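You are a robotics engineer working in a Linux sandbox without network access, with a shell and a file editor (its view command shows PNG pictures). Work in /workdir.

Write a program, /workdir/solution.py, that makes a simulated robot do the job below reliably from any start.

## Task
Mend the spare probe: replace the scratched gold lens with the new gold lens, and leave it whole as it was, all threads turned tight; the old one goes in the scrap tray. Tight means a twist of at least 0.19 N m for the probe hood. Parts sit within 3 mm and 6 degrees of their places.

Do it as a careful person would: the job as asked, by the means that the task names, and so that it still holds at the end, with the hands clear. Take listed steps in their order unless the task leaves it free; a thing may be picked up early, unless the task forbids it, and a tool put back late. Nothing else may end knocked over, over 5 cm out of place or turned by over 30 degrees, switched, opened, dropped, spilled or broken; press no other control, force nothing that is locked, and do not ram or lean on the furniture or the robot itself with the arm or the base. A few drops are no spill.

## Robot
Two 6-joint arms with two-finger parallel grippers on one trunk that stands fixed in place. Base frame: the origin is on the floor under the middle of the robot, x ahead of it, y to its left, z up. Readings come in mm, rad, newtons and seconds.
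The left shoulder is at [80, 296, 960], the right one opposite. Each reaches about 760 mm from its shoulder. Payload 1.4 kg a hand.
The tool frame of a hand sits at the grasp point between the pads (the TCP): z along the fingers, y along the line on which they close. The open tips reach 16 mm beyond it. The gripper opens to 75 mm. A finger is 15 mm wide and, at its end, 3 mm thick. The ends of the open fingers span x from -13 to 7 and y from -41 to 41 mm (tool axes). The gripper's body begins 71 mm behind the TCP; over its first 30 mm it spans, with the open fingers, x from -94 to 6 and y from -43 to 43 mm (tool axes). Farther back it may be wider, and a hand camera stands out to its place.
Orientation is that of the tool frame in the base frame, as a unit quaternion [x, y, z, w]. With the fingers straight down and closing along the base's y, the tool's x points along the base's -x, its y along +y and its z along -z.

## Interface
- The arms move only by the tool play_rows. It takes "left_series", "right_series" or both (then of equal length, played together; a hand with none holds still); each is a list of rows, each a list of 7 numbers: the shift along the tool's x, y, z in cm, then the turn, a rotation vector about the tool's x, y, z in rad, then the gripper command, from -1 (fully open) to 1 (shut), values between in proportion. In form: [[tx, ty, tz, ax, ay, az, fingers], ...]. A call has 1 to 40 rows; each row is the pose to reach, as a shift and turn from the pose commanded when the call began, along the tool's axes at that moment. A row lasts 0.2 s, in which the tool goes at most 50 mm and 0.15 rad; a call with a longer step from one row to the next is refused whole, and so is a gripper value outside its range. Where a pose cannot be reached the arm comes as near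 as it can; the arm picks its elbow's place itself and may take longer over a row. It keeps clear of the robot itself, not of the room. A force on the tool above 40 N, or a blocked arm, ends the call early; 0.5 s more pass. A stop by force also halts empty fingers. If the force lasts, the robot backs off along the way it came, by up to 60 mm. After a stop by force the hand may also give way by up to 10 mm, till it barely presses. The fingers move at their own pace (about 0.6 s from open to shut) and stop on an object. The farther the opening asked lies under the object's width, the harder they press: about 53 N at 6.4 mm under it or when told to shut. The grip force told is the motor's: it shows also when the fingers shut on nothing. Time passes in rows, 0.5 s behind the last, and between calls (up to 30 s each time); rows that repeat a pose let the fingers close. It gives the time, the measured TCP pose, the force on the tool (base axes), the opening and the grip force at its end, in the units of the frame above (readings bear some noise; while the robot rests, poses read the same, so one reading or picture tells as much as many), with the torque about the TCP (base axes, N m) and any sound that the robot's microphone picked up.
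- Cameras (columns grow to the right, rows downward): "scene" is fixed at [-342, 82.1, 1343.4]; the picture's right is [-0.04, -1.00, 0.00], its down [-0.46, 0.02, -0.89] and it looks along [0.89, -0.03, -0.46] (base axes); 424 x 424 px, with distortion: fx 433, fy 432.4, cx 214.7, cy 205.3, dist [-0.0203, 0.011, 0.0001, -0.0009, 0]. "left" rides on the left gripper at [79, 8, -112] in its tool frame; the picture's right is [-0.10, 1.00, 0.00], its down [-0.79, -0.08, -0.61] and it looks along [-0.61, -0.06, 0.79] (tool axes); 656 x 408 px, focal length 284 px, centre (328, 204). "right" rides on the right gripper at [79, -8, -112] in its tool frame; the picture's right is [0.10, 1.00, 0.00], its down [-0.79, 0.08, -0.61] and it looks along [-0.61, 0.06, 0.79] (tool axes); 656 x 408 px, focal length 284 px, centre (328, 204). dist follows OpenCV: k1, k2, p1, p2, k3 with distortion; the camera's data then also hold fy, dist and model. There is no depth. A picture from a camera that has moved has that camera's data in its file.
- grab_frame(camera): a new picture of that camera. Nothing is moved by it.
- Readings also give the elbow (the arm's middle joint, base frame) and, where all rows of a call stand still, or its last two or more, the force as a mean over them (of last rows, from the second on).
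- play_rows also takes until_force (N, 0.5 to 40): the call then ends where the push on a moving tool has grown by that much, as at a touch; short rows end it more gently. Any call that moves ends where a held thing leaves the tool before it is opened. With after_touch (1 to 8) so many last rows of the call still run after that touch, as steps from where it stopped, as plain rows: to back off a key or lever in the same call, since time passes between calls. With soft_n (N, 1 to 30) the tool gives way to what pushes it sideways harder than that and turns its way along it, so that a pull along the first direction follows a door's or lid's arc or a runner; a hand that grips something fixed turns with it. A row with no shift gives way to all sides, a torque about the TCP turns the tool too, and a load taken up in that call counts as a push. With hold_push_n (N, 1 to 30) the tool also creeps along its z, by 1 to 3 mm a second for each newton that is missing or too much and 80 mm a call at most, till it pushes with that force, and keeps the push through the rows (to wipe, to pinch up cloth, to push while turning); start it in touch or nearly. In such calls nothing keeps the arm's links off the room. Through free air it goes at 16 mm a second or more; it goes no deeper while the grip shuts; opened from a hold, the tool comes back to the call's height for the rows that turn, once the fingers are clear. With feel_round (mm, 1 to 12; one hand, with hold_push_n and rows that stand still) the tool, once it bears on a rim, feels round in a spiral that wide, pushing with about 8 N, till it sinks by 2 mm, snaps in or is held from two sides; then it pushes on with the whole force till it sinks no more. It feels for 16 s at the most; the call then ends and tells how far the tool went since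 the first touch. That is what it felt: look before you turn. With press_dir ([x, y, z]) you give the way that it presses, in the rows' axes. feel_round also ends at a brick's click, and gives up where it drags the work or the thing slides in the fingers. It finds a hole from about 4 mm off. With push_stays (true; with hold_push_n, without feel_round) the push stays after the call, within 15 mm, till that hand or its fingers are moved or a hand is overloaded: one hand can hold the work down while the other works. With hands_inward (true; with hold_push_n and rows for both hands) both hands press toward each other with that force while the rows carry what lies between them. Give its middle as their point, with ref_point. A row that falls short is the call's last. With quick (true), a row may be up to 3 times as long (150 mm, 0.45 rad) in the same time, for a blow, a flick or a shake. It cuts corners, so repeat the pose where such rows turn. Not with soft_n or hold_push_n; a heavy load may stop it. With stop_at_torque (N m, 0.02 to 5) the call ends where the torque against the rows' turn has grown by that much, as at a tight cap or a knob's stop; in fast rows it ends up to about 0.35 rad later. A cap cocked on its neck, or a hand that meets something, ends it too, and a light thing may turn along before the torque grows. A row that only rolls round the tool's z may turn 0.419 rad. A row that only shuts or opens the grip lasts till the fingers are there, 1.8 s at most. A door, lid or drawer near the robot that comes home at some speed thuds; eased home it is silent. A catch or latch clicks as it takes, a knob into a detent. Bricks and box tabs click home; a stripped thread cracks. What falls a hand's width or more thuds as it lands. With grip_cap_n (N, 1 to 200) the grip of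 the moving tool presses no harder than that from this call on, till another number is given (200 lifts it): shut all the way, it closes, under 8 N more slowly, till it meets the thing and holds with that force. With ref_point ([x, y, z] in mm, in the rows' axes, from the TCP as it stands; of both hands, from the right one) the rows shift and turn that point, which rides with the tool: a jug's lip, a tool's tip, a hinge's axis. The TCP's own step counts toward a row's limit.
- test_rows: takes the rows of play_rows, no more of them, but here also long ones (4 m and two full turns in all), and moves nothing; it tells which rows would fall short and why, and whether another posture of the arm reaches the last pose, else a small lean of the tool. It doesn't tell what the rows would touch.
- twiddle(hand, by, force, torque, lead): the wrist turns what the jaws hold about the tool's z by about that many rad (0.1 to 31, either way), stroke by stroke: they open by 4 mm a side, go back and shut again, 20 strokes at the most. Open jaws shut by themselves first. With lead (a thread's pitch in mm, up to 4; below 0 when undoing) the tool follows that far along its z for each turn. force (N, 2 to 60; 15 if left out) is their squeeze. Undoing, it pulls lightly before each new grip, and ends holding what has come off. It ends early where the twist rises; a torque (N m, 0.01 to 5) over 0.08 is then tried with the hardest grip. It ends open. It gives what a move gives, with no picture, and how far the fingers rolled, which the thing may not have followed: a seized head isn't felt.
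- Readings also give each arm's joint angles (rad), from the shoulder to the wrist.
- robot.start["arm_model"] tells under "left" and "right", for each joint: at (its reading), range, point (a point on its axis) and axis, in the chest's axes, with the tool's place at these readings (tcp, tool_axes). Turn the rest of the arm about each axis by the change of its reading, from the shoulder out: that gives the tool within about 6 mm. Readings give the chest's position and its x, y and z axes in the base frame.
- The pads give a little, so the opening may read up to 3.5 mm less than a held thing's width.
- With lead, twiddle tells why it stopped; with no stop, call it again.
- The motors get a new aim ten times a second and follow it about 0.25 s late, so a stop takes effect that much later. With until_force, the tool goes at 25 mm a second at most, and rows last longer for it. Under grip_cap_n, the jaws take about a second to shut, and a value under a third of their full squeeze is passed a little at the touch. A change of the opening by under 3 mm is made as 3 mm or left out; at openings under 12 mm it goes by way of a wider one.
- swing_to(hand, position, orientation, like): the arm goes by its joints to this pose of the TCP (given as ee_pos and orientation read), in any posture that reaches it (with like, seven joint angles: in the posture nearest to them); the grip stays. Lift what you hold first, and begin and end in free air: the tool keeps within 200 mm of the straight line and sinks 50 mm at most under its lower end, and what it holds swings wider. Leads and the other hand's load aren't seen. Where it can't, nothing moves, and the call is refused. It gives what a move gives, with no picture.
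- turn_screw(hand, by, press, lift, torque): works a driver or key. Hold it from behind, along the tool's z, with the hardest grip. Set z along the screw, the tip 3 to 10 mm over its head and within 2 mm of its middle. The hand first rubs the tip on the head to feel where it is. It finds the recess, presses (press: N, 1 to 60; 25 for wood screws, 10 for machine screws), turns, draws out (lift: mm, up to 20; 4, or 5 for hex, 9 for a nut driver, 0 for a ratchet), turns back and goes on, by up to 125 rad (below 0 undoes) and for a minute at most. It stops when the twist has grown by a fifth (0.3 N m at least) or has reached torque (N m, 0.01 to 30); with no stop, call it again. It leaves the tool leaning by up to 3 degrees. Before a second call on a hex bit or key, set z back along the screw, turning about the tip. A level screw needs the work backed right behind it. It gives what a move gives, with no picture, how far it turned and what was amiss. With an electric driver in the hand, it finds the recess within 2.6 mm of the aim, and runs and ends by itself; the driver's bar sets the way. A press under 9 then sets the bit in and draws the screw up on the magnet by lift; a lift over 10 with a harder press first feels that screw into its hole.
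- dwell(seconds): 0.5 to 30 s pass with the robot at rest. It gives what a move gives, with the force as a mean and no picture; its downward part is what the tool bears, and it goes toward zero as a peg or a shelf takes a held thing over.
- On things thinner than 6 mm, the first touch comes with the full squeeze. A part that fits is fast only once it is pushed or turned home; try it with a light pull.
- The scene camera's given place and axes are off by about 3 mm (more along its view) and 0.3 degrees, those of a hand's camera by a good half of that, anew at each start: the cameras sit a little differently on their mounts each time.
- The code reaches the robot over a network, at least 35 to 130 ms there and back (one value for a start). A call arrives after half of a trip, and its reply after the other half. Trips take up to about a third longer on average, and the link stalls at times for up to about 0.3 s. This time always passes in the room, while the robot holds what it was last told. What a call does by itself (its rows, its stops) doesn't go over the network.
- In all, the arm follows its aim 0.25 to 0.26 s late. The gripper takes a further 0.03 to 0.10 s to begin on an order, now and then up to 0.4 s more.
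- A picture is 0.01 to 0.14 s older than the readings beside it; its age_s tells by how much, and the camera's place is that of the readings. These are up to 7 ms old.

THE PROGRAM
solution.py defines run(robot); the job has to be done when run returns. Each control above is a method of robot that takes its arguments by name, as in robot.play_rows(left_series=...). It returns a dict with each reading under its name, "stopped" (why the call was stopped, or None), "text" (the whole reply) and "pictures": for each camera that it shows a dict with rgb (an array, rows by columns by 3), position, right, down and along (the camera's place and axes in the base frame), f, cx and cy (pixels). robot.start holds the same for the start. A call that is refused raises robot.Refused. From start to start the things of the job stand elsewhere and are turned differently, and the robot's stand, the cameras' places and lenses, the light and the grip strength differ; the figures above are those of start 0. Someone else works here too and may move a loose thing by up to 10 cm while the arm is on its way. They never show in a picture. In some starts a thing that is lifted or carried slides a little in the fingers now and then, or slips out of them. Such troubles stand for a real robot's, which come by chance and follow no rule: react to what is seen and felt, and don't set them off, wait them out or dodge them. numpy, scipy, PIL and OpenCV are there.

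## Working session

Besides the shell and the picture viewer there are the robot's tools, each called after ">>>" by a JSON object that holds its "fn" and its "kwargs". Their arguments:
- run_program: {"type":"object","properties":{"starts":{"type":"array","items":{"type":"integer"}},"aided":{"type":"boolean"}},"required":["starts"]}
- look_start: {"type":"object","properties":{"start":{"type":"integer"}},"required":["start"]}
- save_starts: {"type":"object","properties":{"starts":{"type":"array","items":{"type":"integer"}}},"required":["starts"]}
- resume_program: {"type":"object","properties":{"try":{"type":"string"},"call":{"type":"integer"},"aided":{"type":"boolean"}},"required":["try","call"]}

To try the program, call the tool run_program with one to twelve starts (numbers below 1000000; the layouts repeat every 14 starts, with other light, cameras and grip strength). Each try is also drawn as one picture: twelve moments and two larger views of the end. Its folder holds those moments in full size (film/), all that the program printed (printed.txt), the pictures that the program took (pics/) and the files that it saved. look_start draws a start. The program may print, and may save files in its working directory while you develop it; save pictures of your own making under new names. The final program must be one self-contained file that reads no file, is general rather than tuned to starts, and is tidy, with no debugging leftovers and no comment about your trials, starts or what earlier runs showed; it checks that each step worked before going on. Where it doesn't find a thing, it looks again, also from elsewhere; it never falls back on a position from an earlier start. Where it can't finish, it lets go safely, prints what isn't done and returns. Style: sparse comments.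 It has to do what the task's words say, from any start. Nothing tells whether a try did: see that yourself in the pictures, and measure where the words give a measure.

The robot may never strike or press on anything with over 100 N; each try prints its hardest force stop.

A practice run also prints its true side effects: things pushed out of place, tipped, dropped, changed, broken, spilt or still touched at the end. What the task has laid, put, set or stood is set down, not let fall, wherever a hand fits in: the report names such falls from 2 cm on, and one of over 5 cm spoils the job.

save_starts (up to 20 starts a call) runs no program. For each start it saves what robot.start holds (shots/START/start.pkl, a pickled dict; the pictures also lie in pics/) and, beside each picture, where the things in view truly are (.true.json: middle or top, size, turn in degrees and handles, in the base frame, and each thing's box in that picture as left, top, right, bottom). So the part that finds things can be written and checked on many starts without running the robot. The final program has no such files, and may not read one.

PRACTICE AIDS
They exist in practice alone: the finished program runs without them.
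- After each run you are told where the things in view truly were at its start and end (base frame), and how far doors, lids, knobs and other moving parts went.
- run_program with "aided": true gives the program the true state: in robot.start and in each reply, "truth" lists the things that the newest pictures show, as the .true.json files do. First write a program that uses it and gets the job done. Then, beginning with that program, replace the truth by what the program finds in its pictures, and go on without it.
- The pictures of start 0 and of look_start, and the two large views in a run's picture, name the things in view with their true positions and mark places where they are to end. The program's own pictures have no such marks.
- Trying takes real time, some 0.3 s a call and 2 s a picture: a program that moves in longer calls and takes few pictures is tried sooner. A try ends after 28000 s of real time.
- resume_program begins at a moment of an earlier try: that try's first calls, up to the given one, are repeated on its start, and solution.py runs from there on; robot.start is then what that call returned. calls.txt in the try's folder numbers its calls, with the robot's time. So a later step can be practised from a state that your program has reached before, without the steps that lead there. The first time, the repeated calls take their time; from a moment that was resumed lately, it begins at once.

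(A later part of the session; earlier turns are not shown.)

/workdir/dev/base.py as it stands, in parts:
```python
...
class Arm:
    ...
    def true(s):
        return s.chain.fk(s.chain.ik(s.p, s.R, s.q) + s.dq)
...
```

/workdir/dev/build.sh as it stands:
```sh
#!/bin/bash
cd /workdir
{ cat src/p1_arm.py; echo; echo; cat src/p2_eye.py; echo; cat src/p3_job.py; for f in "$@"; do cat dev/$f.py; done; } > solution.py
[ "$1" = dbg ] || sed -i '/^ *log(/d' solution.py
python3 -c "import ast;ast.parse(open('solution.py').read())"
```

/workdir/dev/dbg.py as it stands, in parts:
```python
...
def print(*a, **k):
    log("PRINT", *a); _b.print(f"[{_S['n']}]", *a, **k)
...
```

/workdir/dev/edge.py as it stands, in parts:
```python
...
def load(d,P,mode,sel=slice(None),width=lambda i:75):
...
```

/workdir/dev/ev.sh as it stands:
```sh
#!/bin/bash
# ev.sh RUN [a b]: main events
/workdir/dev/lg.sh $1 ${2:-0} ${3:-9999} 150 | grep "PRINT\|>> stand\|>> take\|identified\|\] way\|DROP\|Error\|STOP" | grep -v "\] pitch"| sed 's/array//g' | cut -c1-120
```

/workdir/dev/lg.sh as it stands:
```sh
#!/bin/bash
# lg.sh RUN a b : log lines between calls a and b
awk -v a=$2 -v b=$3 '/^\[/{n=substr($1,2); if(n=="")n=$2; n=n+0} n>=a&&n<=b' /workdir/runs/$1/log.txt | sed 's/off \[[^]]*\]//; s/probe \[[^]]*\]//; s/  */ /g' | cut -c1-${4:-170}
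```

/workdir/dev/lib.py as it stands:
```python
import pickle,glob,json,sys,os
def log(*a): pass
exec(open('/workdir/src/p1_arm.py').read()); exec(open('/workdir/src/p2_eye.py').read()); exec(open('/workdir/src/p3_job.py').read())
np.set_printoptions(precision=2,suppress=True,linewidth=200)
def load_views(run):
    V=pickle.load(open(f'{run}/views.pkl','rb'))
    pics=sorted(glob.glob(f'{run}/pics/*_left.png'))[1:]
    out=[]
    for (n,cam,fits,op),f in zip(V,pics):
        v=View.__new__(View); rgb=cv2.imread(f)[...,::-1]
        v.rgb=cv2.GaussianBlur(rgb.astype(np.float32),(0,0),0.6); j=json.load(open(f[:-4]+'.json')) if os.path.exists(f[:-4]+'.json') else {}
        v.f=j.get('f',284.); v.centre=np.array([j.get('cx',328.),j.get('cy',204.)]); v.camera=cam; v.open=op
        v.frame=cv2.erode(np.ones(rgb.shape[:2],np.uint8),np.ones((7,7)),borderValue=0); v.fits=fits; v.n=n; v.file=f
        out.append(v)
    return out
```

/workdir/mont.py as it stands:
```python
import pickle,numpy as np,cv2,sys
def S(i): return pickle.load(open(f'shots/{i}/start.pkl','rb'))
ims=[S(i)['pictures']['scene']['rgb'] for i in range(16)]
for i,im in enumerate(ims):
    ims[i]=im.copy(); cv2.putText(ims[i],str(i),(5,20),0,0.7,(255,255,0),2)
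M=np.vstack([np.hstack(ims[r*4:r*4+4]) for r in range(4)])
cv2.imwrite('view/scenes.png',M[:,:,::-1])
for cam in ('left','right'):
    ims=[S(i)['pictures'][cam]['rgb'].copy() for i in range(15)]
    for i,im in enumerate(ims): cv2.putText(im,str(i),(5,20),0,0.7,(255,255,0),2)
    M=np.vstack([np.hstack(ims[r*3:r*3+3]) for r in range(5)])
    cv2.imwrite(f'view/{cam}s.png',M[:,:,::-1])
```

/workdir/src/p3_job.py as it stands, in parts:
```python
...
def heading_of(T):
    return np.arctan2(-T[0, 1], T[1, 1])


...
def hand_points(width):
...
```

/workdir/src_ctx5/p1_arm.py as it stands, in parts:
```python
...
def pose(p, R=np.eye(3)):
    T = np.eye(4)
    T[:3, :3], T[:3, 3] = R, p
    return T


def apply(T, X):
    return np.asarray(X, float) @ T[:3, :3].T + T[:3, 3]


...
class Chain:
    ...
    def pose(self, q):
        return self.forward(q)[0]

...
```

>>> {"fn": "run_program", "kwargs": {"starts": [213,214,216,218], "aided": true}}

```text
start 213: the program ran to its end; ended at 571 s after 298 calls; force stops 0; side effects: none; picture: runs/032_start213/film.png
truly, at the start (base frame, mm): gold lens middle [543.0, -96.0, 750.0], turned 157.0 degrees; probe hood middle [442.0, 159.0, 837.0], turned -45.0 degrees; scrap tray top [482.0, 16.0, 743.0], turned 92.0 degrees; optical flat case middle [202.0, 385.0, 749.0], turned -47.0 degrees; brown mailer right lid wing middle [151.0, 592.0, 741.0], turned to 0.0 degrees (shut 90.0, open 0.0); brown mailer lid middle [81.0, 661.0, 741.0], turned to -0.0 degrees (shut 90.0, open 0.0); brown mailer back wall middle [23.0, 603.0, 741.0], turned to -0.0 degrees (shut 90.0, open 0.0); brown mailer tuck flap middle [136.0, 716.0, 741.0], turned to -0.0 degrees (shut 90.0, open 0.0); leaflet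 middle [237.0, 817.0, 873.0], turned -45.0 degrees; scrap tray middle [482.0, 16.0, 752.0], turned 92.0 degrees; brown mailer middle [-35.0, 544.0, 741.0], turned -45.0 degrees; leaflet middle [528.0, 306.0, 873.0], turned -47.0 degrees; brown mailer front wall middle [-94.0, 486.0, 741.0], turned to 0.0 degrees (shut 90.0, open 0.0)
truly, at the end (base frame, mm): gold lens middle [543.0, -96.0, 750.0], turned 157.0 degrees; blue lens middle [365.0, 252.0, 750.0], turned -34.0 degrees; red stop ring middle [302.0, 180.0, 750.0], turned 56.0 degrees; probe hood middle [363.0, 84.0, 772.0], turned 148.0 degrees; scratched gold lens middle [485.0, 13.0, 754.0], turned -29.0 degrees; scrap tray top [482.0, 16.0, 743.0], turned 92.0 degrees; leaflet middle [528.0, 306.0, 873.0], turned -47.0 degrees; optical flat case middle [202.0, 385.0, 749.0], turned -47.0 degrees; scrap tray middle [482.0, 16.0, 752.0], turned 92.0 degrees; brown mailer right back ear middle [99.0, 525.0, 741.0], turned to 0.0 degrees (shut 90.0, open 0.0)
truly, parts that move: brown mailer right lid wing turns from 90 (shut) to 0 (open) degrees: 0 at the start, 0 to 0 on the way, 0 at the end; brown mailer lid turns from 90 (shut) to 0 (open) degrees: -0 at the start, -0 to -0 on the way, -0 at the end; brown mailer back wall turns from 90 (shut) to 0 (open) degrees: -0 at the start, -0 to -0 on the way, -0 at the end; brown mailer tuck flap turns from 90 (shut) to 0 (open) degrees: -0 at the start, -0 to -0 on the way, -0 at the end; brown mailer front wall turns from 90 (shut) to 0 (open) degrees: 0 at the start, 0 to 0 on the way, 0 at the end; brown mailer right inner wall turns from 90 (shut) to 0 (open) degrees: 0 at the start, 0 to 0 on the way, 0 at the end; brown mailer right back ear turns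 from 90 (shut) to 0 (open) degrees: 0 at the start, 0 to 0 on the way, 0 at the end
[129] Mishap: DEV drop.
[205] Mishap: DEV drop.

start 214: the program ran to its end; ended at 616 s after 313 calls; force stops 0; side effects: none; picture: runs/032_start214/film.png
truly, at the start (base frame, mm): gold lens middle [531.0, 37.0, 750.0], turned 145.0 degrees; probe hood middle [477.0, 194.0, 837.0], turned -45.0 degrees; scrap tray top [619.0, 124.0, 743.0], turned -45.0 degrees; optical flat case middle [237.0, 421.0, 749.0], turned -47.0 degrees; brown mailer right front ear middle [19.0, 445.0, 741.0], turned to -0.0 degrees (shut 90.0, open 0.0); leaflet middle [631.0, 454.0, 873.0], turned -45.0 degrees
truly, at the end (base frame, mm): gold lens middle [531.0, 37.0, 750.0], turned 145.0 degrees; blue lens middle [536.0, 297.0, 750.0], turned -31.0 degrees; probe hood middle [395.0, 117.0, 772.0], turned 149.0 degrees; scratched gold lens middle [620.0, 125.0, 754.0], turned -3.0 degrees; scrap tray top [619.0, 124.0, 743.0], turned -45.0 degrees; leaflet middle [631.0, 454.0, 873.0], turned -45.0 degrees; scrap tray middle [619.0, 124.0, 752.0], turned -45.0 degrees
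truly, parts that move: brown mailer right front ear turns from 90 (shut) to 0 (open) degrees: -0 at the start, -0 to -0 on the way, -0 at the end; brown mailer right inner wall turns from 90 (shut) to 0 (open) degrees: 0 at the start, 0 to 0 on the way, 0 at the end; brown mailer right wall top turns from 90 (shut) to 0 (open) degrees: 0 at the start, 0 to 0 on the way, 0 at the end; brown mailer right outer wall turns from 90 (shut) to 0 (open) degrees: -0 at the start, -0 to -0 on the way, -0 at the end; brown mailer right back ear turns from 90 (shut) to 0 (open) degrees: 0 at the start, 0 to 0 on the way, 0 at the end; brown mailer right lid wing turns from 90 (shut) to 0 (open) degrees: 0 at the start, 0 to 0 on the way, 0 at the end; brown mailer back wall turns from 90 (shut) to 0 (open) degrees: -0 at the start, -0 to -0 on the way, -0 at the end
[124] Mishap: DEV drop.
[198] Mishap: DEV drop.

start 216: the program ran to its end; ended at 660 s after 339 calls; force stops 0; side effects: none; picture: runs/032_start216/film.png
truly, at the start (base frame, mm): gold lens middle [563.0, 77.0, 750.0], turned -58.0 degrees; red stop ring middle [513.0, 159.0, 849.0], turned -45.0 degrees; probe hood middle [513.0, 159.0, 837.0], turned -45.0 degrees; scrap tray top [514.0, -56.0, 743.0], turned -112.0 degrees; scrap tray middle [514.0, -56.0, 752.0], turned -112.0 degrees; optical flat case middle [272.0, 385.0, 749.0], turned -47.0 degrees; leaflet middle [620.0, 306.0, 873.0], turned -47.0 degrees
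truly, at the end (base frame, mm): gold lens middle [563.0, 77.0, 750.0], turned -58.0 degrees; blue lens middle [371.0, 184.0, 750.0], turned -48.0 degrees; red stop ring middle [430.0, 256.0, 750.0], turned -20.0 degrees; probe hood middle [427.0, 87.0, 772.0], turned 127.0 degrees; scratched gold lens middle [516.0, -59.0, 754.0], turned -51.0 degrees; scrap tray top [514.0, -56.0, 743.0], turned -112.0 degrees; scrap tray middle [514.0, -56.0, 752.0], turned -112.0 degrees; leaflet middle [620.0, 306.0, 873.0], turned -47.0 degrees
truly, parts that move: brown mailer right inner wall turns from 90 (shut) to 0 (open) degrees: 0 at the start, 0 to 0 on the way, 0 at the end; brown mailer right wall top turns from 90 (shut) to 0 (open) degrees: 0 at the start, 0 to 0 on the way, 0 at the end; brown mailer right outer wall turns from 90 (shut) to 0 (open) degrees: -0 at the start, -0 to -0 on the way, -0 at the end; brown mailer right back ear turns from 90 (shut) to 0 (open) degrees: 0 at the start, 0 to 0 on the way, 0 at the end; brown mailer back wall turns from 90 (shut) to 0 (open) degrees: -0 at the start, -0 to -0 on the way, -0 at the end; brown mailer right lid wing turns from 90 (shut) to 0 (open) degrees: 0 at the start, 0 to 0 on the way, 0 at the end; brown mailer lid turns from 90 (shut) to 0 (open) degrees: -0 at the start, -0 to -0 on the way, -0 at the end
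[134] Mishap: DEV drop.
[202] Mishap: DEV drop.

start 218: the program ran to its end; ended at 642 s after 348 calls; force stops 0; side effects: none; picture: runs/032_start218/film.png
truly, at the start (base frame, mm): gold lens middle [498.0, 64.0, 750.0], turned -98.0 degrees; red stop ring middle [407.0, 124.0, 849.0], turned -45.0 degrees; probe hood middle [407.0, 124.0, 837.0], turned -45.0 degrees; scrap tray top [384.0, -74.0, 743.0], turned -79.0 degrees; scrap tray middle [384.0, -74.0, 752.0], turned -79.0 degrees; leaflet middle [571.0, 369.0, 873.0], turned -47.0 degrees
truly, at the end (base frame, mm): gold lens middle [498.0, 64.0, 750.0], turned -98.0 degrees; red stop ring middle [334.0, 43.0, 750.0], turned -153.0 degrees; probe hood middle [450.0, 223.0, 772.0], turned 140.0 degrees; scratched gold lens middle [384.0, -75.0, 754.0], turned -7.0 degrees; scrap tray top [384.0, -74.0, 743.0], turned -79.0 degrees; scrap tray middle [384.0, -74.0, 752.0], turned -79.0 degrees; leaflet middle [571.0, 369.0, 873.0], turned -47.0 degrees
truly, parts that move: brown mailer right lid wing turns from 90 (shut) to 0 (open) degrees: 0 at the start, 0 to 0 on the way, 0 at the end; brown mailer tuck flap turns from 90 (shut) to 0 (open) degrees: -0 at the start, -0 to -0 on the way, -0 at the end; brown mailer lid turns from 90 (shut) to 0 (open) degrees: -0 at the start, -0 to -0 on the way, -0 at the end
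[126] Mishap: DEV drop.
[207] Mishap: DEV drop.
```

```bash
cd /workdir; for s in 213 214 216 218; do echo == $s; dev/ev.sh 032_start$s 100 | grep -v ">> take\|PRINT" | cut -c1-130; done; python3 dev/mont.py runs/032_start21{3,4,6,8}/map.png -c 4 -s 0.5 -g 1
```

```text
== 213
[ 127 289.8] DROP hood [258.9 195.4 740. ]
[ 140 311.2] identified hood [271.8 202.3 740. ] (([308.3, 215.8, 761.3]), ([0.9, 0.4, 0. ]))
[ 140 311.2] >> stand_up hood
[ 140 311.2] way True 8.44 9.02 [372. 88. 740.] 52.0
[ 203 417.6] DROP red ring [315. 196.5 740. ]
[ 216 442.4] identified red ring [308.2 184.4 740. ] (([309.3, 184.3, 758.7]), ([0., 0., 1.]))
== 214
[ 122 290.2] DROP hood [318.7 220.1 740. ]
[ 135 313.7] identified hood [324.9 196.3 740. ] (([323.3, 159.3, 761.8]), ([-0., -1., 0.]))
[ 135 313.7] >> stand_up hood
[ 135 313.7] way True 12.0 9.05 [396. 112. 740.] 52.0
[ 196 418.1] DROP red ring [298.1 274.4 740. ]
[ 209 440.6] identified red ring [290.7 281.6 740. ] (([294.2, 280. , 759.1]), ([0., 0., 1.]))
== 216
[ 132 306.4] DROP hood [260.9 270.9 740. ]
[ 145 329.5] identified hood [267.8 283.4 740. ] (([286. , 314. , 761.7]), ([0.5, 0.9, 0. ]))
[ 145 329.5] >> stand_up hood
[ 145 329.5] way True 12.0 11.01 [432. 100. 740.] 52.0
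[ 200 429.3] DROP red ring [242.3 290.8 740. ]
[ 213 453.3] identified red ring [280.5 321. 740. ] (([282.7, 328.2, 753.6]), ([0.2, 1. , 0. ]))
[ 213 453.3] >> stand_up red ring
[ 213 453.3] way True 12.0 9.02 [432. 268. 740.] 52.0
== 218
[ 124 283.0] DROP hood [243.3 270. 740. ]
[ 136 302.1] STOP play_rows None | t: 302.1 left_ee_pos: [223.7, 266.5, 841.5] left_orientation: [-0.128, 0.991, 0.006, 
[ 137 302.1] identified hood [246.6 267.9 740. ] (([253.8, 232.3, 761.7]), ([ 0.2, -1. , 0. ]))
[ 137 302.1] >> stand_up hood
[ 137 302.1] way True 12.0 10.59 [468. 220. 740.] 52.0
[ 139 310.8] STOP play_rows None | t: 310.8 left_ee_pos: [222.5, 266.3, 841.1] left_orientation: [-0.123, 0.992, 0.005, 
[ 205 410.9] DROP red ring [297.3 247.2 740. ]
[ 218 434.6] identified red ring [291.2 285.4 740. ] (([294.2, 289.9, 750.3]), ([-0.1, 1. , 0. ]))
[ 218 434.6] >> stand_up red ring
[ 218 434.6] way True 12.0 6.69 [336. 40. 740.] 52.0
```

View /workdir/view/m.png

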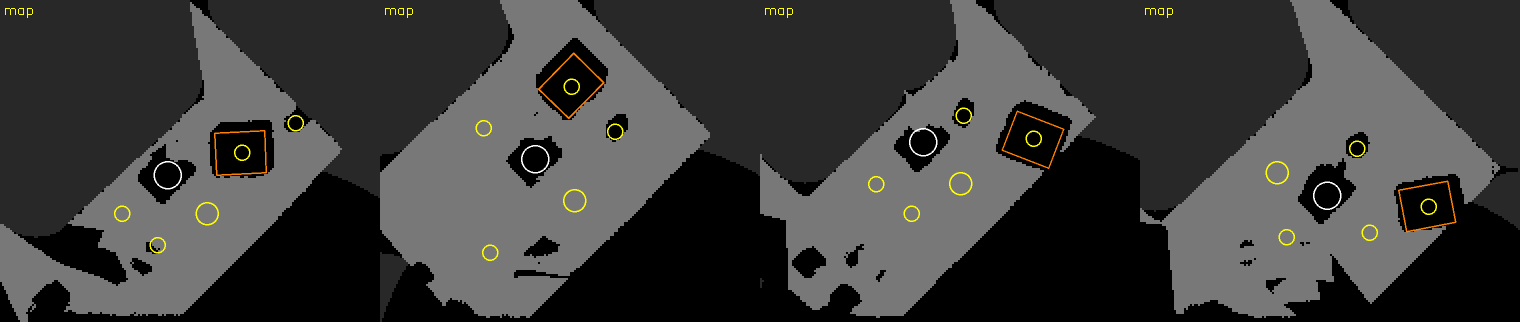

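```bash
cd /workdir; dev/build.sh dbg; cp -r src src_ctx6a
```

```text
(no output)
```

>>> {"fn": "run_program", "kwargs": {"starts": [224,225,226,227,228,229,230,231,232,233,234,235], "aided": true}}

```text
start 224: the program ran to its end; ended at 1076 s after 631 calls; force stops 0; side effects: none; picture: runs/033_start224/film.png
truly, at the start (base frame, mm): gold lens middle [500.0, -53.0, 750.0], turned 78.0 degrees; red stop ring middle [442.0, 159.0, 849.0], turned -45.0 degrees; probe hood middle [442.0, 159.0, 837.0], turned -45.0 degrees; scrap tray top [450.0, 34.0, 743.0], turned -38.0 degrees; optical flat case middle [202.0, 385.0, 749.0], turned -47.0 degrees; leaflet middle [553.0, 325.0, 873.0], turned -47.0 degrees; scrap tray middle [450.0, 34.0, 752.0], turned -38.0 degrees
truly, at the end (base frame, mm): red stop ring middle [441.0, 159.0, 849.0], turned -45.0 degrees; probe hood middle [442.0, 159.0, 837.0], turned 140.0 degrees; scratched gold lens middle [451.0, 30.0, 754.0], turned -61.0 degrees; scrap tray top [450.0, 34.0, 743.0], turned -38.0 degrees; leaflet middle [553.0, 325.0, 873.0], turned -47.0 degrees; optical flat case middle [202.0, 385.0, 749.0], turned -47.0 degrees; scrap tray middle [450.0, 34.0, 752.0], turned -38.0 degrees

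start 225: the program ran to its end; ended at 1278 s after 744 calls; force stops 0; side effects: none; picture: runs/033_start225/film.png
truly, at the start (base frame, mm): gold lens middle [518.0, -39.0, 750.0], turned 105.0 degrees; probe hood middle [513.0, 159.0, 837.0], turned -45.0 degrees; scrap tray top [654.0, 88.0, 743.0], turned -45.0 degrees; optical flat case middle [272.0, 385.0, 749.0], turned -47.0 degrees; leaflet middle [710.0, 318.0, 873.0], turned -35.0 degrees; scrap tray middle [654.0, 88.0, 752.0], turned -45.0 degrees
truly, at the end (base frame, mm): red stop ring middle [512.0, 159.0, 849.0], turned -60.0 degrees; probe hood middle [513.0, 159.0, 837.0], turned 115.0 degrees; scratched gold lens middle [644.0, 92.0, 754.0], turned -18.0 degrees; scrap tray top [654.0, 88.0, 743.0], turned -45.0 degrees; optical flat case middle [272.0, 385.0, 749.0], turned -47.0 degrees; leaflet middle [716.0, 344.0, 873.0], turned -42.0 degrees; brown mailer right lid wing middle [221.0, 592.0, 741.0], turned to 0.0 degrees (shut 90.0, open 0.0); scrap tray middle [654.0, 88.0, 752.0], turned -45.0 degrees
truly, parts that move: brown mailer right inner wall turns from 90 (shut) to 0 (open) degrees: 0 at the start, 0 to 0 on the way, 0 at the end; brown mailer right wall top turns from 90 (shut) to 0 (open) degrees: 0 at the start, 0 to 0 on the way, 0 at the end; brown mailer right back ear turns from 90 (shut) to 0 (open) degrees: 0 at the start, 0 to 0 on the way, 0 at the end; brown mailer right lid wing turns from 90 (shut) to 0 (open) degrees: 0 at the start, 0 to 0 on the way, 0 at the end; brown mailer right outer wall turns from 90 (shut) to 0 (open) degrees: -0 at the start, -0 to -0 on the way, -0 at the end; brown mailer back wall turns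 from 90 (shut) to 0 (open) degrees: -0 at the start, -0 to -0 on the way, -0 at the end; brown mailer lid turns from 90 (shut) to 0 (open) degrees: -0 at the start, -0 to -0 on the way, -0 at the end; brown mailer tuck flap turns from 90 (shut) to 0 (open) degrees: -0 at the start, -0 to -0 on the way, -0 at the end
[351] Mishap: it slipped out of the fingers.

start 226: the program ran to its end; ended at 1177 s after 696 calls; force stops 0; side effects: none; picture: runs/033_start226/film.png
truly, at the start (base frame, mm): gold lens middle [598.0, 104.0, 750.0], turned -25.0 degrees; red stop ring middle [513.0, 230.0, 849.0], turned -45.0 degrees; probe hood middle [513.0, 230.0, 837.0], turned -45.0 degrees; scrap tray top [458.0, 127.0, 743.0], turned 12.0 degrees; sphere case middle [202.0, 385.0, 752.0], turned -47.0 degrees; optical flat case middle [272.0, 456.0, 749.0], turned -47.0 degrees; scrap tray middle [458.0, 127.0, 752.0], turned 12.0 degrees; leaflet middle [629.0, 441.0, 873.0], turned -45.0 degrees; brown mailer right lid wing middle [221.0, 662.0, 741.0], turned to 0.0 degrees (shut 90.0, open 0.0)
truly, at the end (base frame, mm): red stop ring middle [513.0, 230.0, 849.0], turned -54.0 degrees; probe hood middle [513.0, 230.0, 837.0], turned 125.0 degrees; scratched gold lens middle [463.0, 124.0, 754.0], turned -121.0 degrees; scrap tray top [458.0, 127.0, 743.0], turned 12.0 degrees; scrap tray middle [458.0, 127.0, 752.0], turned 12.0 degrees; sphere case middle [202.0, 385.0, 752.0], turned -47.0 degrees; optical flat case middle [272.0, 456.0, 749.0], turned -47.0 degrees; leaflet middle [629.0, 441.0, 873.0], turned -45.0 degrees; brown mailer right inner wall middle [164.0, 487.0, 741.0], turned to 0.0 degrees (shut 90.0,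 open 0.0); brown mailer right wall top middle [141.0, 509.0, 741.0], turned to 0.0 degrees (shut 90.0, open 0.0); brown mailer right outer wall middle [118.0, 532.0, 741.0], turned to -0.0 degrees (shut 90.0, open 0.0)
truly, parts that move: brown mailer right lid wing turns from 90 (shut) to 0 (open) degrees: 0 at the start, 0 to 0 on the way, 0 at the end; brown mailer right inner wall turns from 90 (shut) to 0 (open) degrees: 0 at the start, 0 to 0 on the way, 0 at the end; brown mailer right wall top turns from 90 (shut) to 0 (open) degrees: 0 at the start, 0 to 0 on the way, 0 at the end; brown mailer right outer wall turns from 90 (shut) to 0 (open) degrees: -0 at the start, -0 to -0 on the way, -0 at the end

start 227: the program ran to its end; ended at 1068 s after 614 calls; force stops 0; side effects: none; picture: runs/033_start227/film.png
truly, at the start (base frame, mm): gold lens middle [543.0, -96.0, 750.0], turned 157.0 degrees; red stop ring middle [442.0, 159.0, 849.0], turned -45.0 degrees; probe hood middle [442.0, 159.0, 837.0], turned -45.0 degrees; scrap tray top [482.0, 16.0, 743.0], turned 92.0 degrees; leaflet middle [528.0, 306.0, 873.0], turned -47.0 degrees; optical flat case middle [202.0, 385.0, 749.0], turned -47.0 degrees; scrap tray middle [482.0, 16.0, 752.0], turned 92.0 degrees
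truly, at the end (base frame, mm): red stop ring middle [442.0, 159.0, 849.0], turned -46.0 degrees; probe hood middle [442.0, 159.0, 837.0], turned 130.0 degrees; scratched gold lens middle [486.0, 14.0, 754.0], turned -29.0 degrees; scrap tray top [482.0, 15.0, 743.0], turned 92.0 degrees; leaflet middle [528.0, 306.0, 873.0], turned -47.0 degrees; optical flat case middle [202.0, 385.0, 749.0], turned -47.0 degrees; scrap tray middle [482.0, 15.0, 752.0], turned 92.0 degrees

start 228: the program ran to its end; ended at 1056 s after 599 calls; force stops 0; side effects: none; picture: runs/033_start228/film.png
truly, at the start (base frame, mm): gold lens middle [531.0, 37.0, 750.0], turned 145.0 degrees; red stop ring middle [477.0, 194.0, 849.0], turned -45.0 degrees; probe hood middle [477.0, 194.0, 837.0], turned -45.0 degrees; scrap tray top [619.0, 124.0, 743.0], turned -45.0 degrees; sphere case middle [166.0, 350.0, 752.0], turned -47.0 degrees; optical flat case middle [237.0, 421.0, 749.0], turned -47.0 degrees; brown mailer right inner wall middle [128.0, 451.0, 741.0], turned to 0.0 degrees (shut 90.0, open 0.0); leaflet middle [631.0, 454.0, 873.0], turned -45.0 degrees; brown mailer right outer wall middle [83.0, 497.0, 741.0], turned to -0.0 degrees (shut 90.0, open 0.0); scrap tray middle [619.0, 124.0, 752.0], turned -45.0 degrees; brown mailer right back ear middle [135.0, 561.0, 741.0], turned to 0.0 degrees (shut 90.0, open 0.0)
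truly, at the end (base frame, mm): red stop ring middle [478.0, 194.0, 849.0], turned -44.0 degrees; probe hood middle [477.0, 194.0, 837.0], turned 129.0 degrees; scratched gold lens middle [621.0, 125.0, 754.0], turned -3.0 degrees; scrap tray top [619.0, 124.0, 743.0], turned -45.0 degrees; optical flat case middle [237.0, 421.0, 749.0], turned -47.0 degrees; sphere case middle [166.0, 350.0, 752.0], turned -47.0 degrees; leaflet middle [631.0, 454.0, 873.0], turned -45.0 degrees; brown mailer right inner wall middle [128.0, 451.0, 741.0], turned to 0.0 degrees (shut 90.0, open 0.0); scrap tray middle [619.0, 124.0, 752.0], turned -45.0 degrees; brown mailer right outer wall middle [83.0, 497.0, 741.0], turned to -0.0 degrees (shut 90.0, open 0.0); brown mailer right back ear middle [135.0, 561.0, 741.0], turned to 0.0 degrees (shut 90.0, open 0.0)
truly, parts that move: brown mailer right inner wall turns from 90 (shut) to 0 (open) degrees: 0 at the start, 0 to 0 on the way, 0 at the end; brown mailer right outer wall turns from 90 (shut) to 0 (open) degrees: -0 at the start, -0 to -0 on the way, -0 at the end; brown mailer right back ear turns from 90 (shut) to 0 (open) degrees: 0 at the start, 0 to 0 on the way, 0 at the end; brown mailer right lid wing turns from 90 (shut) to 0 (open) degrees: 0 at the start, 0 to 0 on the way, 0 at the end

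start 229: the program ran to its end; ended at 1193 s after 667 calls; force stops 0; side effects: none; picture: runs/033_start229/film.png
truly, at the start (base frame, mm): gold lens middle [413.0, -30.0, 750.0], turned 18.0 degrees; red stop ring middle [477.0, 124.0, 849.0], turned -45.0 degrees; probe hood middle [477.0, 124.0, 837.0], turned -45.0 degrees; scrap tray top [571.0, 61.0, 743.0], turned -84.0 degrees; optical flat case middle [237.0, 350.0, 749.0], turned -47.0 degrees; sphere case middle [166.0, 279.0, 752.0], turned -47.0 degrees; brown mailer right inner wall middle [128.0, 381.0, 741.0], turned to 0.0 degrees (shut 90.0, open 0.0); leaflet middle [671.0, 282.0, 873.0], turned -58.0 degrees; scrap tray middle [571.0, 61.0, 752.0], turned -84.0 degrees; brown mailer right back ear middle [135.0, 490.0, 741.0], turned to 0.0 degrees (shut 90.0, open 0.0); brown mailer right lid wing middle [186.0, 556.0, 741.0], turned to 0.0 degrees (shut 90.0, open 0.0)
truly, at the end (base frame, mm): red stop ring middle [477.0, 125.0, 849.0], turned -44.0 degrees; probe hood middle [477.0, 124.0, 837.0], turned 139.0 degrees; scratched gold lens middle [571.0, 59.0, 754.0], turned -92.0 degrees; scrap tray top [572.0, 61.0, 743.0], turned -84.0 degrees; optical flat case middle [237.0, 350.0, 749.0], turned -47.0 degrees; sphere case middle [166.0, 279.0, 752.0], turned -47.0 degrees; brown mailer right inner wall middle [128.0, 381.0, 741.0], turned to 0.0 degrees (shut 90.0, open 0.0); leaflet middle [671.0, 282.0, 873.0], turned -58.0 degrees; brown mailer right back ear middle [135.0, 490.0, 741.0], turned to 0.0 degrees (shut 90.0, open 0.0); brown mailer right lid wing middle [186.0, 556.0, 741.0], turned to 0.0 degrees (shut 90.0, open 0.0); scrap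 tray middle [572.0, 61.0, 752.0], turned -84.0 degrees
truly, parts that move: brown mailer right inner wall turns from 90 (shut) to 0 (open) degrees: 0 at the start, 0 to 0 on the way, 0 at the end; brown mailer right back ear turns from 90 (shut) to 0 (open) degrees: 0 at the start, 0 to 0 on the way, 0 at the end; brown mailer right lid wing turns from 90 (shut) to 0 (open) degrees: 0 at the start, 0 to 0 on the way, 0 at the end

start 230: the program ran to its end; ended at 1211 s after 675 calls; force stops 0; side effects: none; picture: runs/033_start230/film.png
truly, at the start (base frame, mm): gold lens middle [563.0, 77.0, 750.0], turned -58.0 degrees; probe hood middle [513.0, 159.0, 837.0], turned -45.0 degrees; scrap tray top [514.0, -56.0, 743.0], turned -112.0 degrees; scrap tray middle [514.0, -56.0, 752.0], turned -112.0 degrees; optical flat case middle [272.0, 385.0, 749.0], turned -47.0 degrees; leaflet middle [620.0, 306.0, 873.0], turned -47.0 degrees
truly, at the end (base frame, mm): red stop ring middle [513.0, 159.0, 849.0], turned -44.0 degrees; probe hood middle [513.0, 159.0, 837.0], turned 120.0 degrees; scratched gold lens middle [520.0, -58.0, 754.0], turned -66.0 degrees; scrap tray top [514.0, -56.0, 743.0], turned -112.0 degrees; scrap tray middle [514.0, -56.0, 752.0], turned -112.0 degrees; optical flat case middle [272.0, 385.0, 749.0], turned -47.0 degrees; leaflet middle [620.0, 306.0, 873.0], turned -47.0 degrees; brown mailer right inner wall middle [164.0, 416.0, 741.0], turned to 0.0 degrees (shut 90.0, open 0.0); brown mailer right back ear middle [170.0, 525.0, 741.0], turned to 0.0 degrees (shut 90.0, open 0.0); brown mailer right lid wing middle [221.0, 592.0, 741.0], turned to 0.0 degrees (shut 90.0, open 0.0)
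truly, parts that move: brown mailer right inner wall turns from 90 (shut) to 0 (open) degrees: 0 at the start, 0 to 0 on the way, 0 at the end; brown mailer right back ear turns from 90 (shut) to 0 (open) degrees: 0 at the start, 0 to 0 on the way, 0 at the end; brown mailer right lid wing turns from 90 (shut) to 0 (open) degrees: 0 at the start, 0 to 0 on the way, 0 at the end

start 231: the program ran to its end; ended at 1114 s after 638 calls; force stops 0; side effects: none; picture: runs/033_start231/film.png
truly, at the start (base frame, mm): gold lens middle [576.0, 11.0, 750.0], turned -172.0 degrees; red stop ring middle [442.0, 159.0, 849.0], turned -45.0 degrees; probe hood middle [442.0, 159.0, 837.0], turned -45.0 degrees; scrap tray top [509.0, 81.0, 743.0], turned 147.0 degrees; optical flat case middle [202.0, 385.0, 749.0], turned -47.0 degrees; scrap tray middle [509.0, 81.0, 752.0], turned 147.0 degrees; leaflet middle [601.0, 392.0, 873.0], turned -46.0 degrees
truly, at the end (base frame, mm): red stop ring middle [441.0, 159.0, 849.0], turned -44.0 degrees; probe hood middle [442.0, 159.0, 837.0], turned 137.0 degrees; scratched gold lens middle [513.0, 79.0, 754.0], turned -65.0 degrees; scrap tray top [509.0, 80.0, 743.0], turned 147.0 degrees; leaflet middle [601.0, 392.0, 873.0], turned -46.0 degrees; optical flat case middle [202.0, 385.0, 749.0], turned -47.0 degrees; scrap tray middle [509.0, 80.0, 752.0], turned 147.0 degrees
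[339] Mishap: the blue ring is not where it was.

start 232: the program ran to its end; ended at 1053 s after 598 calls; force stops 0; side effects: none; picture: runs/033_start232/film.png
truly, at the start (base frame, mm): gold lens middle [498.0, 64.0, 750.0], turned -98.0 degrees; red stop ring middle [407.0, 124.0, 849.0], turned -45.0 degrees; probe hood middle [407.0, 124.0, 837.0], turned -45.0 degrees; scrap tray top [384.0, -74.0, 743.0], turned -79.0 degrees; scrap tray middle [384.0, -74.0, 752.0], turned -79.0 degrees; leaflet middle [571.0, 369.0, 873.0], turned -47.0 degrees; brown mailer right inner wall middle [58.0, 381.0, 741.0], turned to 0.0 degrees (shut 90.0, open 0.0)
truly, at the end (base frame, mm): red stop ring middle [407.0, 124.0, 849.0], turned -43.0 degrees; probe hood middle [407.0, 124.0, 837.0], turned 138.0 degrees; scratched gold lens middle [388.0, -74.0, 754.0], turned -7.0 degrees; scrap tray top [384.0, -74.0, 743.0], turned -79.0 degrees; scrap tray middle [384.0, -74.0, 752.0], turned -79.0 degrees; leaflet middle [571.0, 369.0, 873.0], turned -47.0 degrees; optical flat case middle [166.0, 350.0, 749.0], turned -47.0 degrees; brown mailer right inner wall middle [58.0, 381.0, 741.0], turned to 0.0 degrees (shut 90.0, open 0.0); brown mailer right back ear middle [64.0, 490.0, 741.0], turned to 0.0 degrees (shut 90.0, open 0.0); brown mailer right lid wing middle [115.0, 556.0, 741.0], turned to 0.0 degrees (shut 90.0, open 0.0)
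truly, parts that move: brown mailer right inner wall turns from 90 (shut) to 0 (open) degrees: 0 at the start, 0 to 0 on the way, 0 at the end; brown mailer right back ear turns from 90 (shut) to 0 (open) degrees: 0 at the start, 0 to 0 on the way, 0 at the end; brown mailer right lid wing turns from 90 (shut) to 0 (open) degrees: 0 at the start, 0 to 0 on the way, 0 at the end; brown mailer right outer wall turns from 90 (shut) to 0 (open) degrees: -0 at the start, -0 to -0 on the way, -0 at the end; brown mailer right front ear turns from 90 (shut) to 0 (open) degrees: -0 at the start, -0 to -0 on the way, -0 at the end

start 233: the program ran to its end; ended at 1121 s after 653 calls; force stops 0; side effects: none; picture: runs/033_start233/film.png
truly, at the start (base frame, mm): gold lens middle [434.0, 3.0, 750.0], turned -13.0 degrees; red stop ring middle [442.0, 159.0, 849.0], turned -45.0 degrees; probe hood middle [442.0, 159.0, 837.0], turned -45.0 degrees; scrap tray top [547.0, 127.0, 743.0], turned 57.0 degrees; scrap tray middle [547.0, 127.0, 752.0], turned 57.0 degrees; leaflet middle [605.0, 387.0, 873.0], turned -50.0 degrees
truly, at the end (base frame, mm): red stop ring middle [441.0, 159.0, 849.0], turned -46.0 degrees; probe hood middle [442.0, 159.0, 837.0], turned 136.0 degrees; scratched gold lens middle [551.0, 126.0, 754.0], turned -60.0 degrees; scrap tray top [547.0, 127.0, 743.0], turned 57.0 degrees; optical flat case middle [202.0, 385.0, 749.0], turned -47.0 degrees; leaflet middle [605.0, 387.0, 873.0], turned -50.0 degrees; scrap tray middle [547.0, 127.0, 752.0], turned 57.0 degrees; brown mailer right back ear middle [99.0, 525.0, 741.0], turned to 0.0 degrees (shut 90.0, open 0.0); brown mailer right outer wall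 middle [48.0, 461.0, 741.0], turned to -0.0 degrees (shut 90.0, open 0.0); brown mailer right lid wing middle [151.0, 592.0, 741.0], turned to 0.0 degrees (shut 90.0, open 0.0)
truly, parts that move: brown mailer right back ear turns from 90 (shut) to 0 (open) degrees: 0 at the start, 0 to 0 on the way, 0 at the end; brown mailer right outer wall turns from 90 (shut) to 0 (open) degrees: -0 at the start, -0 to -0 on the way, -0 at the end; brown mailer right lid wing turns from 90 (shut) to 0 (open) degrees: 0 at the start, 0 to 0 on the way, 0 at the end; brown mailer right front ear turns from 90 (shut) to 0 (open) degrees: -0 at the start, -0 to -0 on the way, -0 at the end

start 234: the program ran to its end; ended at 1157 s after 667 calls; force stops 0; side effects: none; picture: runs/033_start234/film.png
truly, at the start (base frame, mm): gold lens middle [383.0, 70.0, 750.0], turned -92.0 degrees; probe hood middle [477.0, 124.0, 837.0], turned -45.0 degrees; scrap tray top [569.0, 61.0, 743.0], turned -113.0 degrees; optical flat case middle [237.0, 350.0, 749.0], turned -47.0 degrees; sphere case middle [166.0, 279.0, 752.0], turned -47.0 degrees; leaflet middle [632.0, 331.0, 873.0], turned -56.0 degrees; scrap tray middle [569.0, 61.0, 752.0], turned -113.0 degrees
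truly, at the end (base frame, mm): red stop ring middle [477.0, 124.0, 849.0], turned -45.0 degrees; probe hood middle [477.0, 124.0, 837.0], turned 141.0 degrees; scratched gold lens middle [562.0, 61.0, 754.0], turned -47.0 degrees; scrap tray top [569.0, 61.0, 743.0], turned -113.0 degrees; optical flat case middle [237.0, 350.0, 749.0], turned -47.0 degrees; leaflet middle [632.0, 331.0, 873.0], turned -56.0 degrees; scrap tray middle [569.0, 61.0, 752.0], turned -113.0 degrees; brown mailer right lid wing middle [186.0, 556.0, 741.0], turned to 0.0 degrees (shut 90.0, open 0.0)
truly, parts that move: brown mailer right lid wing turns from 90 (shut) to 0 (open) degrees: 0 at the start, 0 to 0 on the way, 0 at the end

start 235: the program ran to its end; ended at 1179 s after 672 calls; force stops 0; side effects: none; picture: runs/033_start235/film.png
truly, at the start (base frame, mm): gold lens middle [497.0, 185.0, 750.0], turned -5.0 degrees; red stop ring middle [407.0, 124.0, 849.0], turned -45.0 degrees; probe hood middle [407.0, 124.0, 837.0], turned -45.0 degrees; scrap tray top [513.0, 72.0, 743.0], turned 128.0 degrees; leaflet middle [548.0, 364.0, 873.0], turned -37.0 degrees; scrap tray middle [513.0, 72.0, 752.0], turned 128.0 degrees
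truly, at the end (base frame, mm): red stop ring middle [407.0, 125.0, 849.0], turned -44.0 degrees; probe hood middle [407.0, 124.0, 837.0], turned 137.0 degrees; scratched gold lens middle [519.0, 74.0, 754.0], turned 16.0 degrees; scrap tray top [513.0, 72.0, 743.0], turned 128.0 degrees; leaflet middle [548.0, 364.0, 873.0], turned -37.0 degrees; optical flat case middle [166.0, 350.0, 749.0], turned -47.0 degrees; scrap tray middle [513.0, 72.0, 752.0], turned 128.0 degrees
[272] Mishap: the new lens is not where it was.
[296] Mishap: the new lens is not where it was.
```

```bash
cd /workdir; dev/ev.sh 033_start225 300 480; dev/lg.sh 033_start225 345 420 150 | grep "T gold\|cands\|evid" | head -12; echo; dev/lg.sh 033_start235 268 312 150 | grep -v "check_probe\|\] look\|T [pbrs]"; python3 - <<'EOF'
import json,glob
last=None
for f in sorted(glob.glob('/workdir/runs/033_start225/pics/*_left.true.json')):
    for t in json.load(open(f))['things']:
        if t['name']=='leaflet' and t['centre'][0]>500 and t['centre']!=last: last=t['centre']; print(f[-18:],last)
EOF
```

```text
[ 329 581.9] >> take blue ring [522. 165.5 823.7]
[ 350 612.7] STOP play_rows stopped in row 9 (left hand): the held thing left the tool; the commanded pose is now the me
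[ 351 614.8] PRINT Mishap: it slipped out of the fingers.
[ 361 630.2] identified blue ring [594.9 80.7 740. ] (([597.4, 74.6, 737. ]), ([ 0., -0., -1.]))
[ 361 630.2] >> stand_up blue ring
[ 361 630.2] way True 6.54 6.69 [432. 340. 740.] -138.0
[ 402 702.4] >> stand_up blue ring
[ 402 702.4] way True 12.0 6.69 [432. 340. 740.] -48.0
[ 447 772.0] >> take blue ring [521.9 165.6 823.7]
[ 354 618.3] cands blue ring [594.9 80.7 740. ]
[ 357 622.3] cands blue ring [591.9 84.1 740. ]
[ 359 625.4] cands blue ring [599.5 68.7 740. ]
[ 361 630.2] cands blue ring [594.2 83.2 740. ]
[ 361 630.2] evidence 54.53 [597.4 74.6 737. ] [ 0. -0. -1.]

 T gold lens: [446.0, 182.0, 750.0] z[740.0, 761.0] tilt 0 yaw -4.0
[ 272 498.4] refit new lens 0.16 col 0.0 [483.3 187.5 758.3] None
[ 272 498.4] PRINT Mishap: the new lens is not where it was.
[ 272 498.4] >> let_go
[ 275 503.1] >> locate new lens [483.3 187.5 758.3]
[ 276 503.1] cands new lens [432.4 183.7 740. ]
[ 279 506.5] cands new lens [431.4 187.2 740. ]
[ 281 509.4] cands new lens [432.4 188.7 740. ]
[ 283 514.8] cands new lens [430.7 187.6 740. ]
[ 283 514.8] evidence 48.1 [430.8 187. 759. ] [0. 0. 1.]
[ 283 514.8] identified new lens [432.4 183.7 740. ] (array([430.8, 187. , 759. ]), array([0., 0., 1.]))
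[ 283 514.8] >> take new lens [390.3 128.6 808.7]
[ 283 514.8] pitch new lens 8.02 16.0
[ 288 530.9] refit new lens 0.89 col 0.59 [430.8 187. 759. ] (array([429.5, 186.2, 758.6]), array([0., 0., 1.]))
[ 292 536.0] refit new lens 0.75 col 0.38 [429.5 186.2 758.6] (array([428.9, 185.3, 759.1]), array([0., 0., 1.]))
[ 296 540.9] refit new lens 0.52 col 0.27 [428.9 185.3 759.1] None
[ 296 540.9] PRINT Mishap: the new lens is not where it was.
[ 296 540.9] >> let_go
[ 299 545.6] >> locate new lens [430.8 187. 759. ]
[ 300 545.6] cands new lens [430.9 187.2 740. ]
[ 305 553.8] cands new lens [430.7 187.6 740. ]
[ 307 556.7] cands new lens [432.7 188.9 740. ]
[ 309 563.1] cands new lens [430.4 187.3 740. ]
[ 309 563.1] evidence 52.83 [430.9 187.8 760.5] [0. 0. 1.]
[ 309 563.1] identified new lens [430.9 187.2 740. ] (array([430.9, 187.8, 760.5]), array([0., 0., 1.]))
[ 309 563.1] >> take new lens [390. 128.7 808.7]
[ 309 563.1] pitch new lens 8.02 16.0
```

```bash
cd /workdir; ls runs/033_start225/v03[5-9]* runs/033_start225/v04[0-5]* | xargs -n1 basename | tr '\n' ' '; python3 - <<'EOF'
import pickle,numpy as np
np.set_printoptions(precision=0,suppress=True,linewidth=200)
exec(open('/workdir/dev/lib.py').read())
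np.set_printoptions(precision=0,suppress=True,linewidth=200)
st=pickle.load(open('/workdir/shots/1/start.pkl','rb')); ch=Chain(st)
P=pickle.load(open('/workdir/runs/033_start225/plays.pkl','rb'))
n=np.array([np.sin(np.radians(35)),np.cos(np.radians(35))])
for p in P:
    if 345<p['n']<=450 and p['who'][0]=='follow':
        T=ch.pose(p['q']); X=apply(T,hand_points(p['width']))
        print(p['n'],p['who'][1:3],p['tool'],'head',round(np.degrees(heading_of(T))),'pitch',round(np.degrees(np.arccos(-T[2,2]))),'toward leaflet',round(((X[:,:2]-[710,318])@n).max()),np.array(p['F']))
EOF
python3 dev/mont.py runs/033_start235/v02{88,92,96}.jpg runs/033_start225/v03{54,57,59,61}.jpg runs/033_start225/map.png $(ls runs/033_start225/v04[6-9]*|head -1) -c 3 -s 0.42 -g 1
```

```text
v0354.jpg v0357.jpg v0359.jpg v0361.jpg v0365.jpg v0369.jpg v0373.jpg v0385.jpg v0388.jpg v0402.jpg v0408.jpg v0413.jpg v0418.jpg v0427.jpg v0431.jpg v0447.jpg v0452.jpg v0455.jpg 347 ['move', 'pick'] [467.  27. 790.] head -37 pitch 15 toward leaflet -319 [-0. -1. -2.]
349 ['move', 'travel'] [467.  26. 804.] head -37 pitch 15 toward leaflet -319 [-1.  1. -2.]
351 ['travel', 'insert'] [503. 105. 886.] head -27 pitch 15 toward leaflet -226 [ 0. -0. -0.]
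353 ['move', 'back_off'] [505. 105. 941.] head -27 pitch 15 toward leaflet -225 [-6.  3. -2.]
356 ['travel', 'close_looks'] [556.  95. 837.] head -26 pitch 26 toward leaflet -204 [ 0. -1.  1.]
358 ['travel', 'close_looks'] [561.  64. 842.] head 19 pitch 26 toward leaflet -218 [-6.  3. -0.]
360 ['travel', 'close_looks'] [580. 116. 839.] head -71 pitch 30 toward leaflet -128 [-0. -0. -0.]
363 ['travel', 'pick'] [586.  73. 817.] head 18 pitch 38 toward leaflet -217 [ 6. -2. -1.]
364 ['move', 'travel'] [587.  73. 804.] head 19 pitch 39 toward leaflet -217 [0. 0. 1.]
368 ['move', 'pick'] [588.  72. 768.] head 19 pitch 39 toward leaflet -218 [ 0. -0.  2.]
384 ['move', 'pick'] [590.  73. 783.] head 19 pitch 39 toward leaflet -216 [ 0. -0. -2.]
386 ['move', 'travel'] [591.  72. 833.] head 19 pitch 39 toward leaflet -215 [-0. -1. -3.]
387 ['travel', 'set_down'] [430. 350. 802.] head 85 pitch 40 toward leaflet 72 [ 2.  1. -2.]
389 ['move', 'set_down'] [435. 350. 785.] head 85 pitch 40 toward leaflet 72 [-2. -2.  2.]
401 ['move', 'back_off'] [436. 351. 804.] head 85 pitch 40 toward leaflet 74 [ 1.  0. -2.]
404 ['move', 'travel'] [440. 353. 825.] head 85 pitch 39 toward leaflet 76 [ 0.  0. -2.]
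406 ['travel', 'pick'] [432. 329. 822.] head 86 pitch 39 toward leaflet -98 [ 4. -0.  0.]
407 ['move', 'travel'] [431. 331. 806.] head 86 pitch 39 toward leaflet -97 [1. 0. 1.]
412 ['move', 'pick'] [436. 333. 772.] head 86 pitch 40 toward leaflet -95 [ 0. -1.  1.]
426 ['move', 'pick'] [439. 333. 787.] head 86 pitch 40 toward leaflet -94 [-0.  0. -2.]
428 ['move', 'travel'] [444. 333. 799.] head 86 pitch 40 toward leaflet -92 [-1. -0. -2.]
430 ['travel', 'set_down'] [436. 349. 800.] head 85 pitch 40 toward leaflet 72 [-4. -2.  1.]
432 ['move', 'set_down'] [433. 347. 782.] head 85 pitch 40 toward leaflet 71 [-0.  0.  0.]
446 ['move', 'back_off'] [436. 347. 796.] head 85 pitch 40 toward leaflet 72 [ 0. -1. -1.]
449 ['move', 'travel'] [438. 347. 818.] head 85 pitch 40 toward leaflet 74 [-0.  0. -3.]
450 ['travel', 'pick'] [428. 340. 819.] head 4 pitch 15 toward leaflet -55 [ 3.  1. -0.]
```

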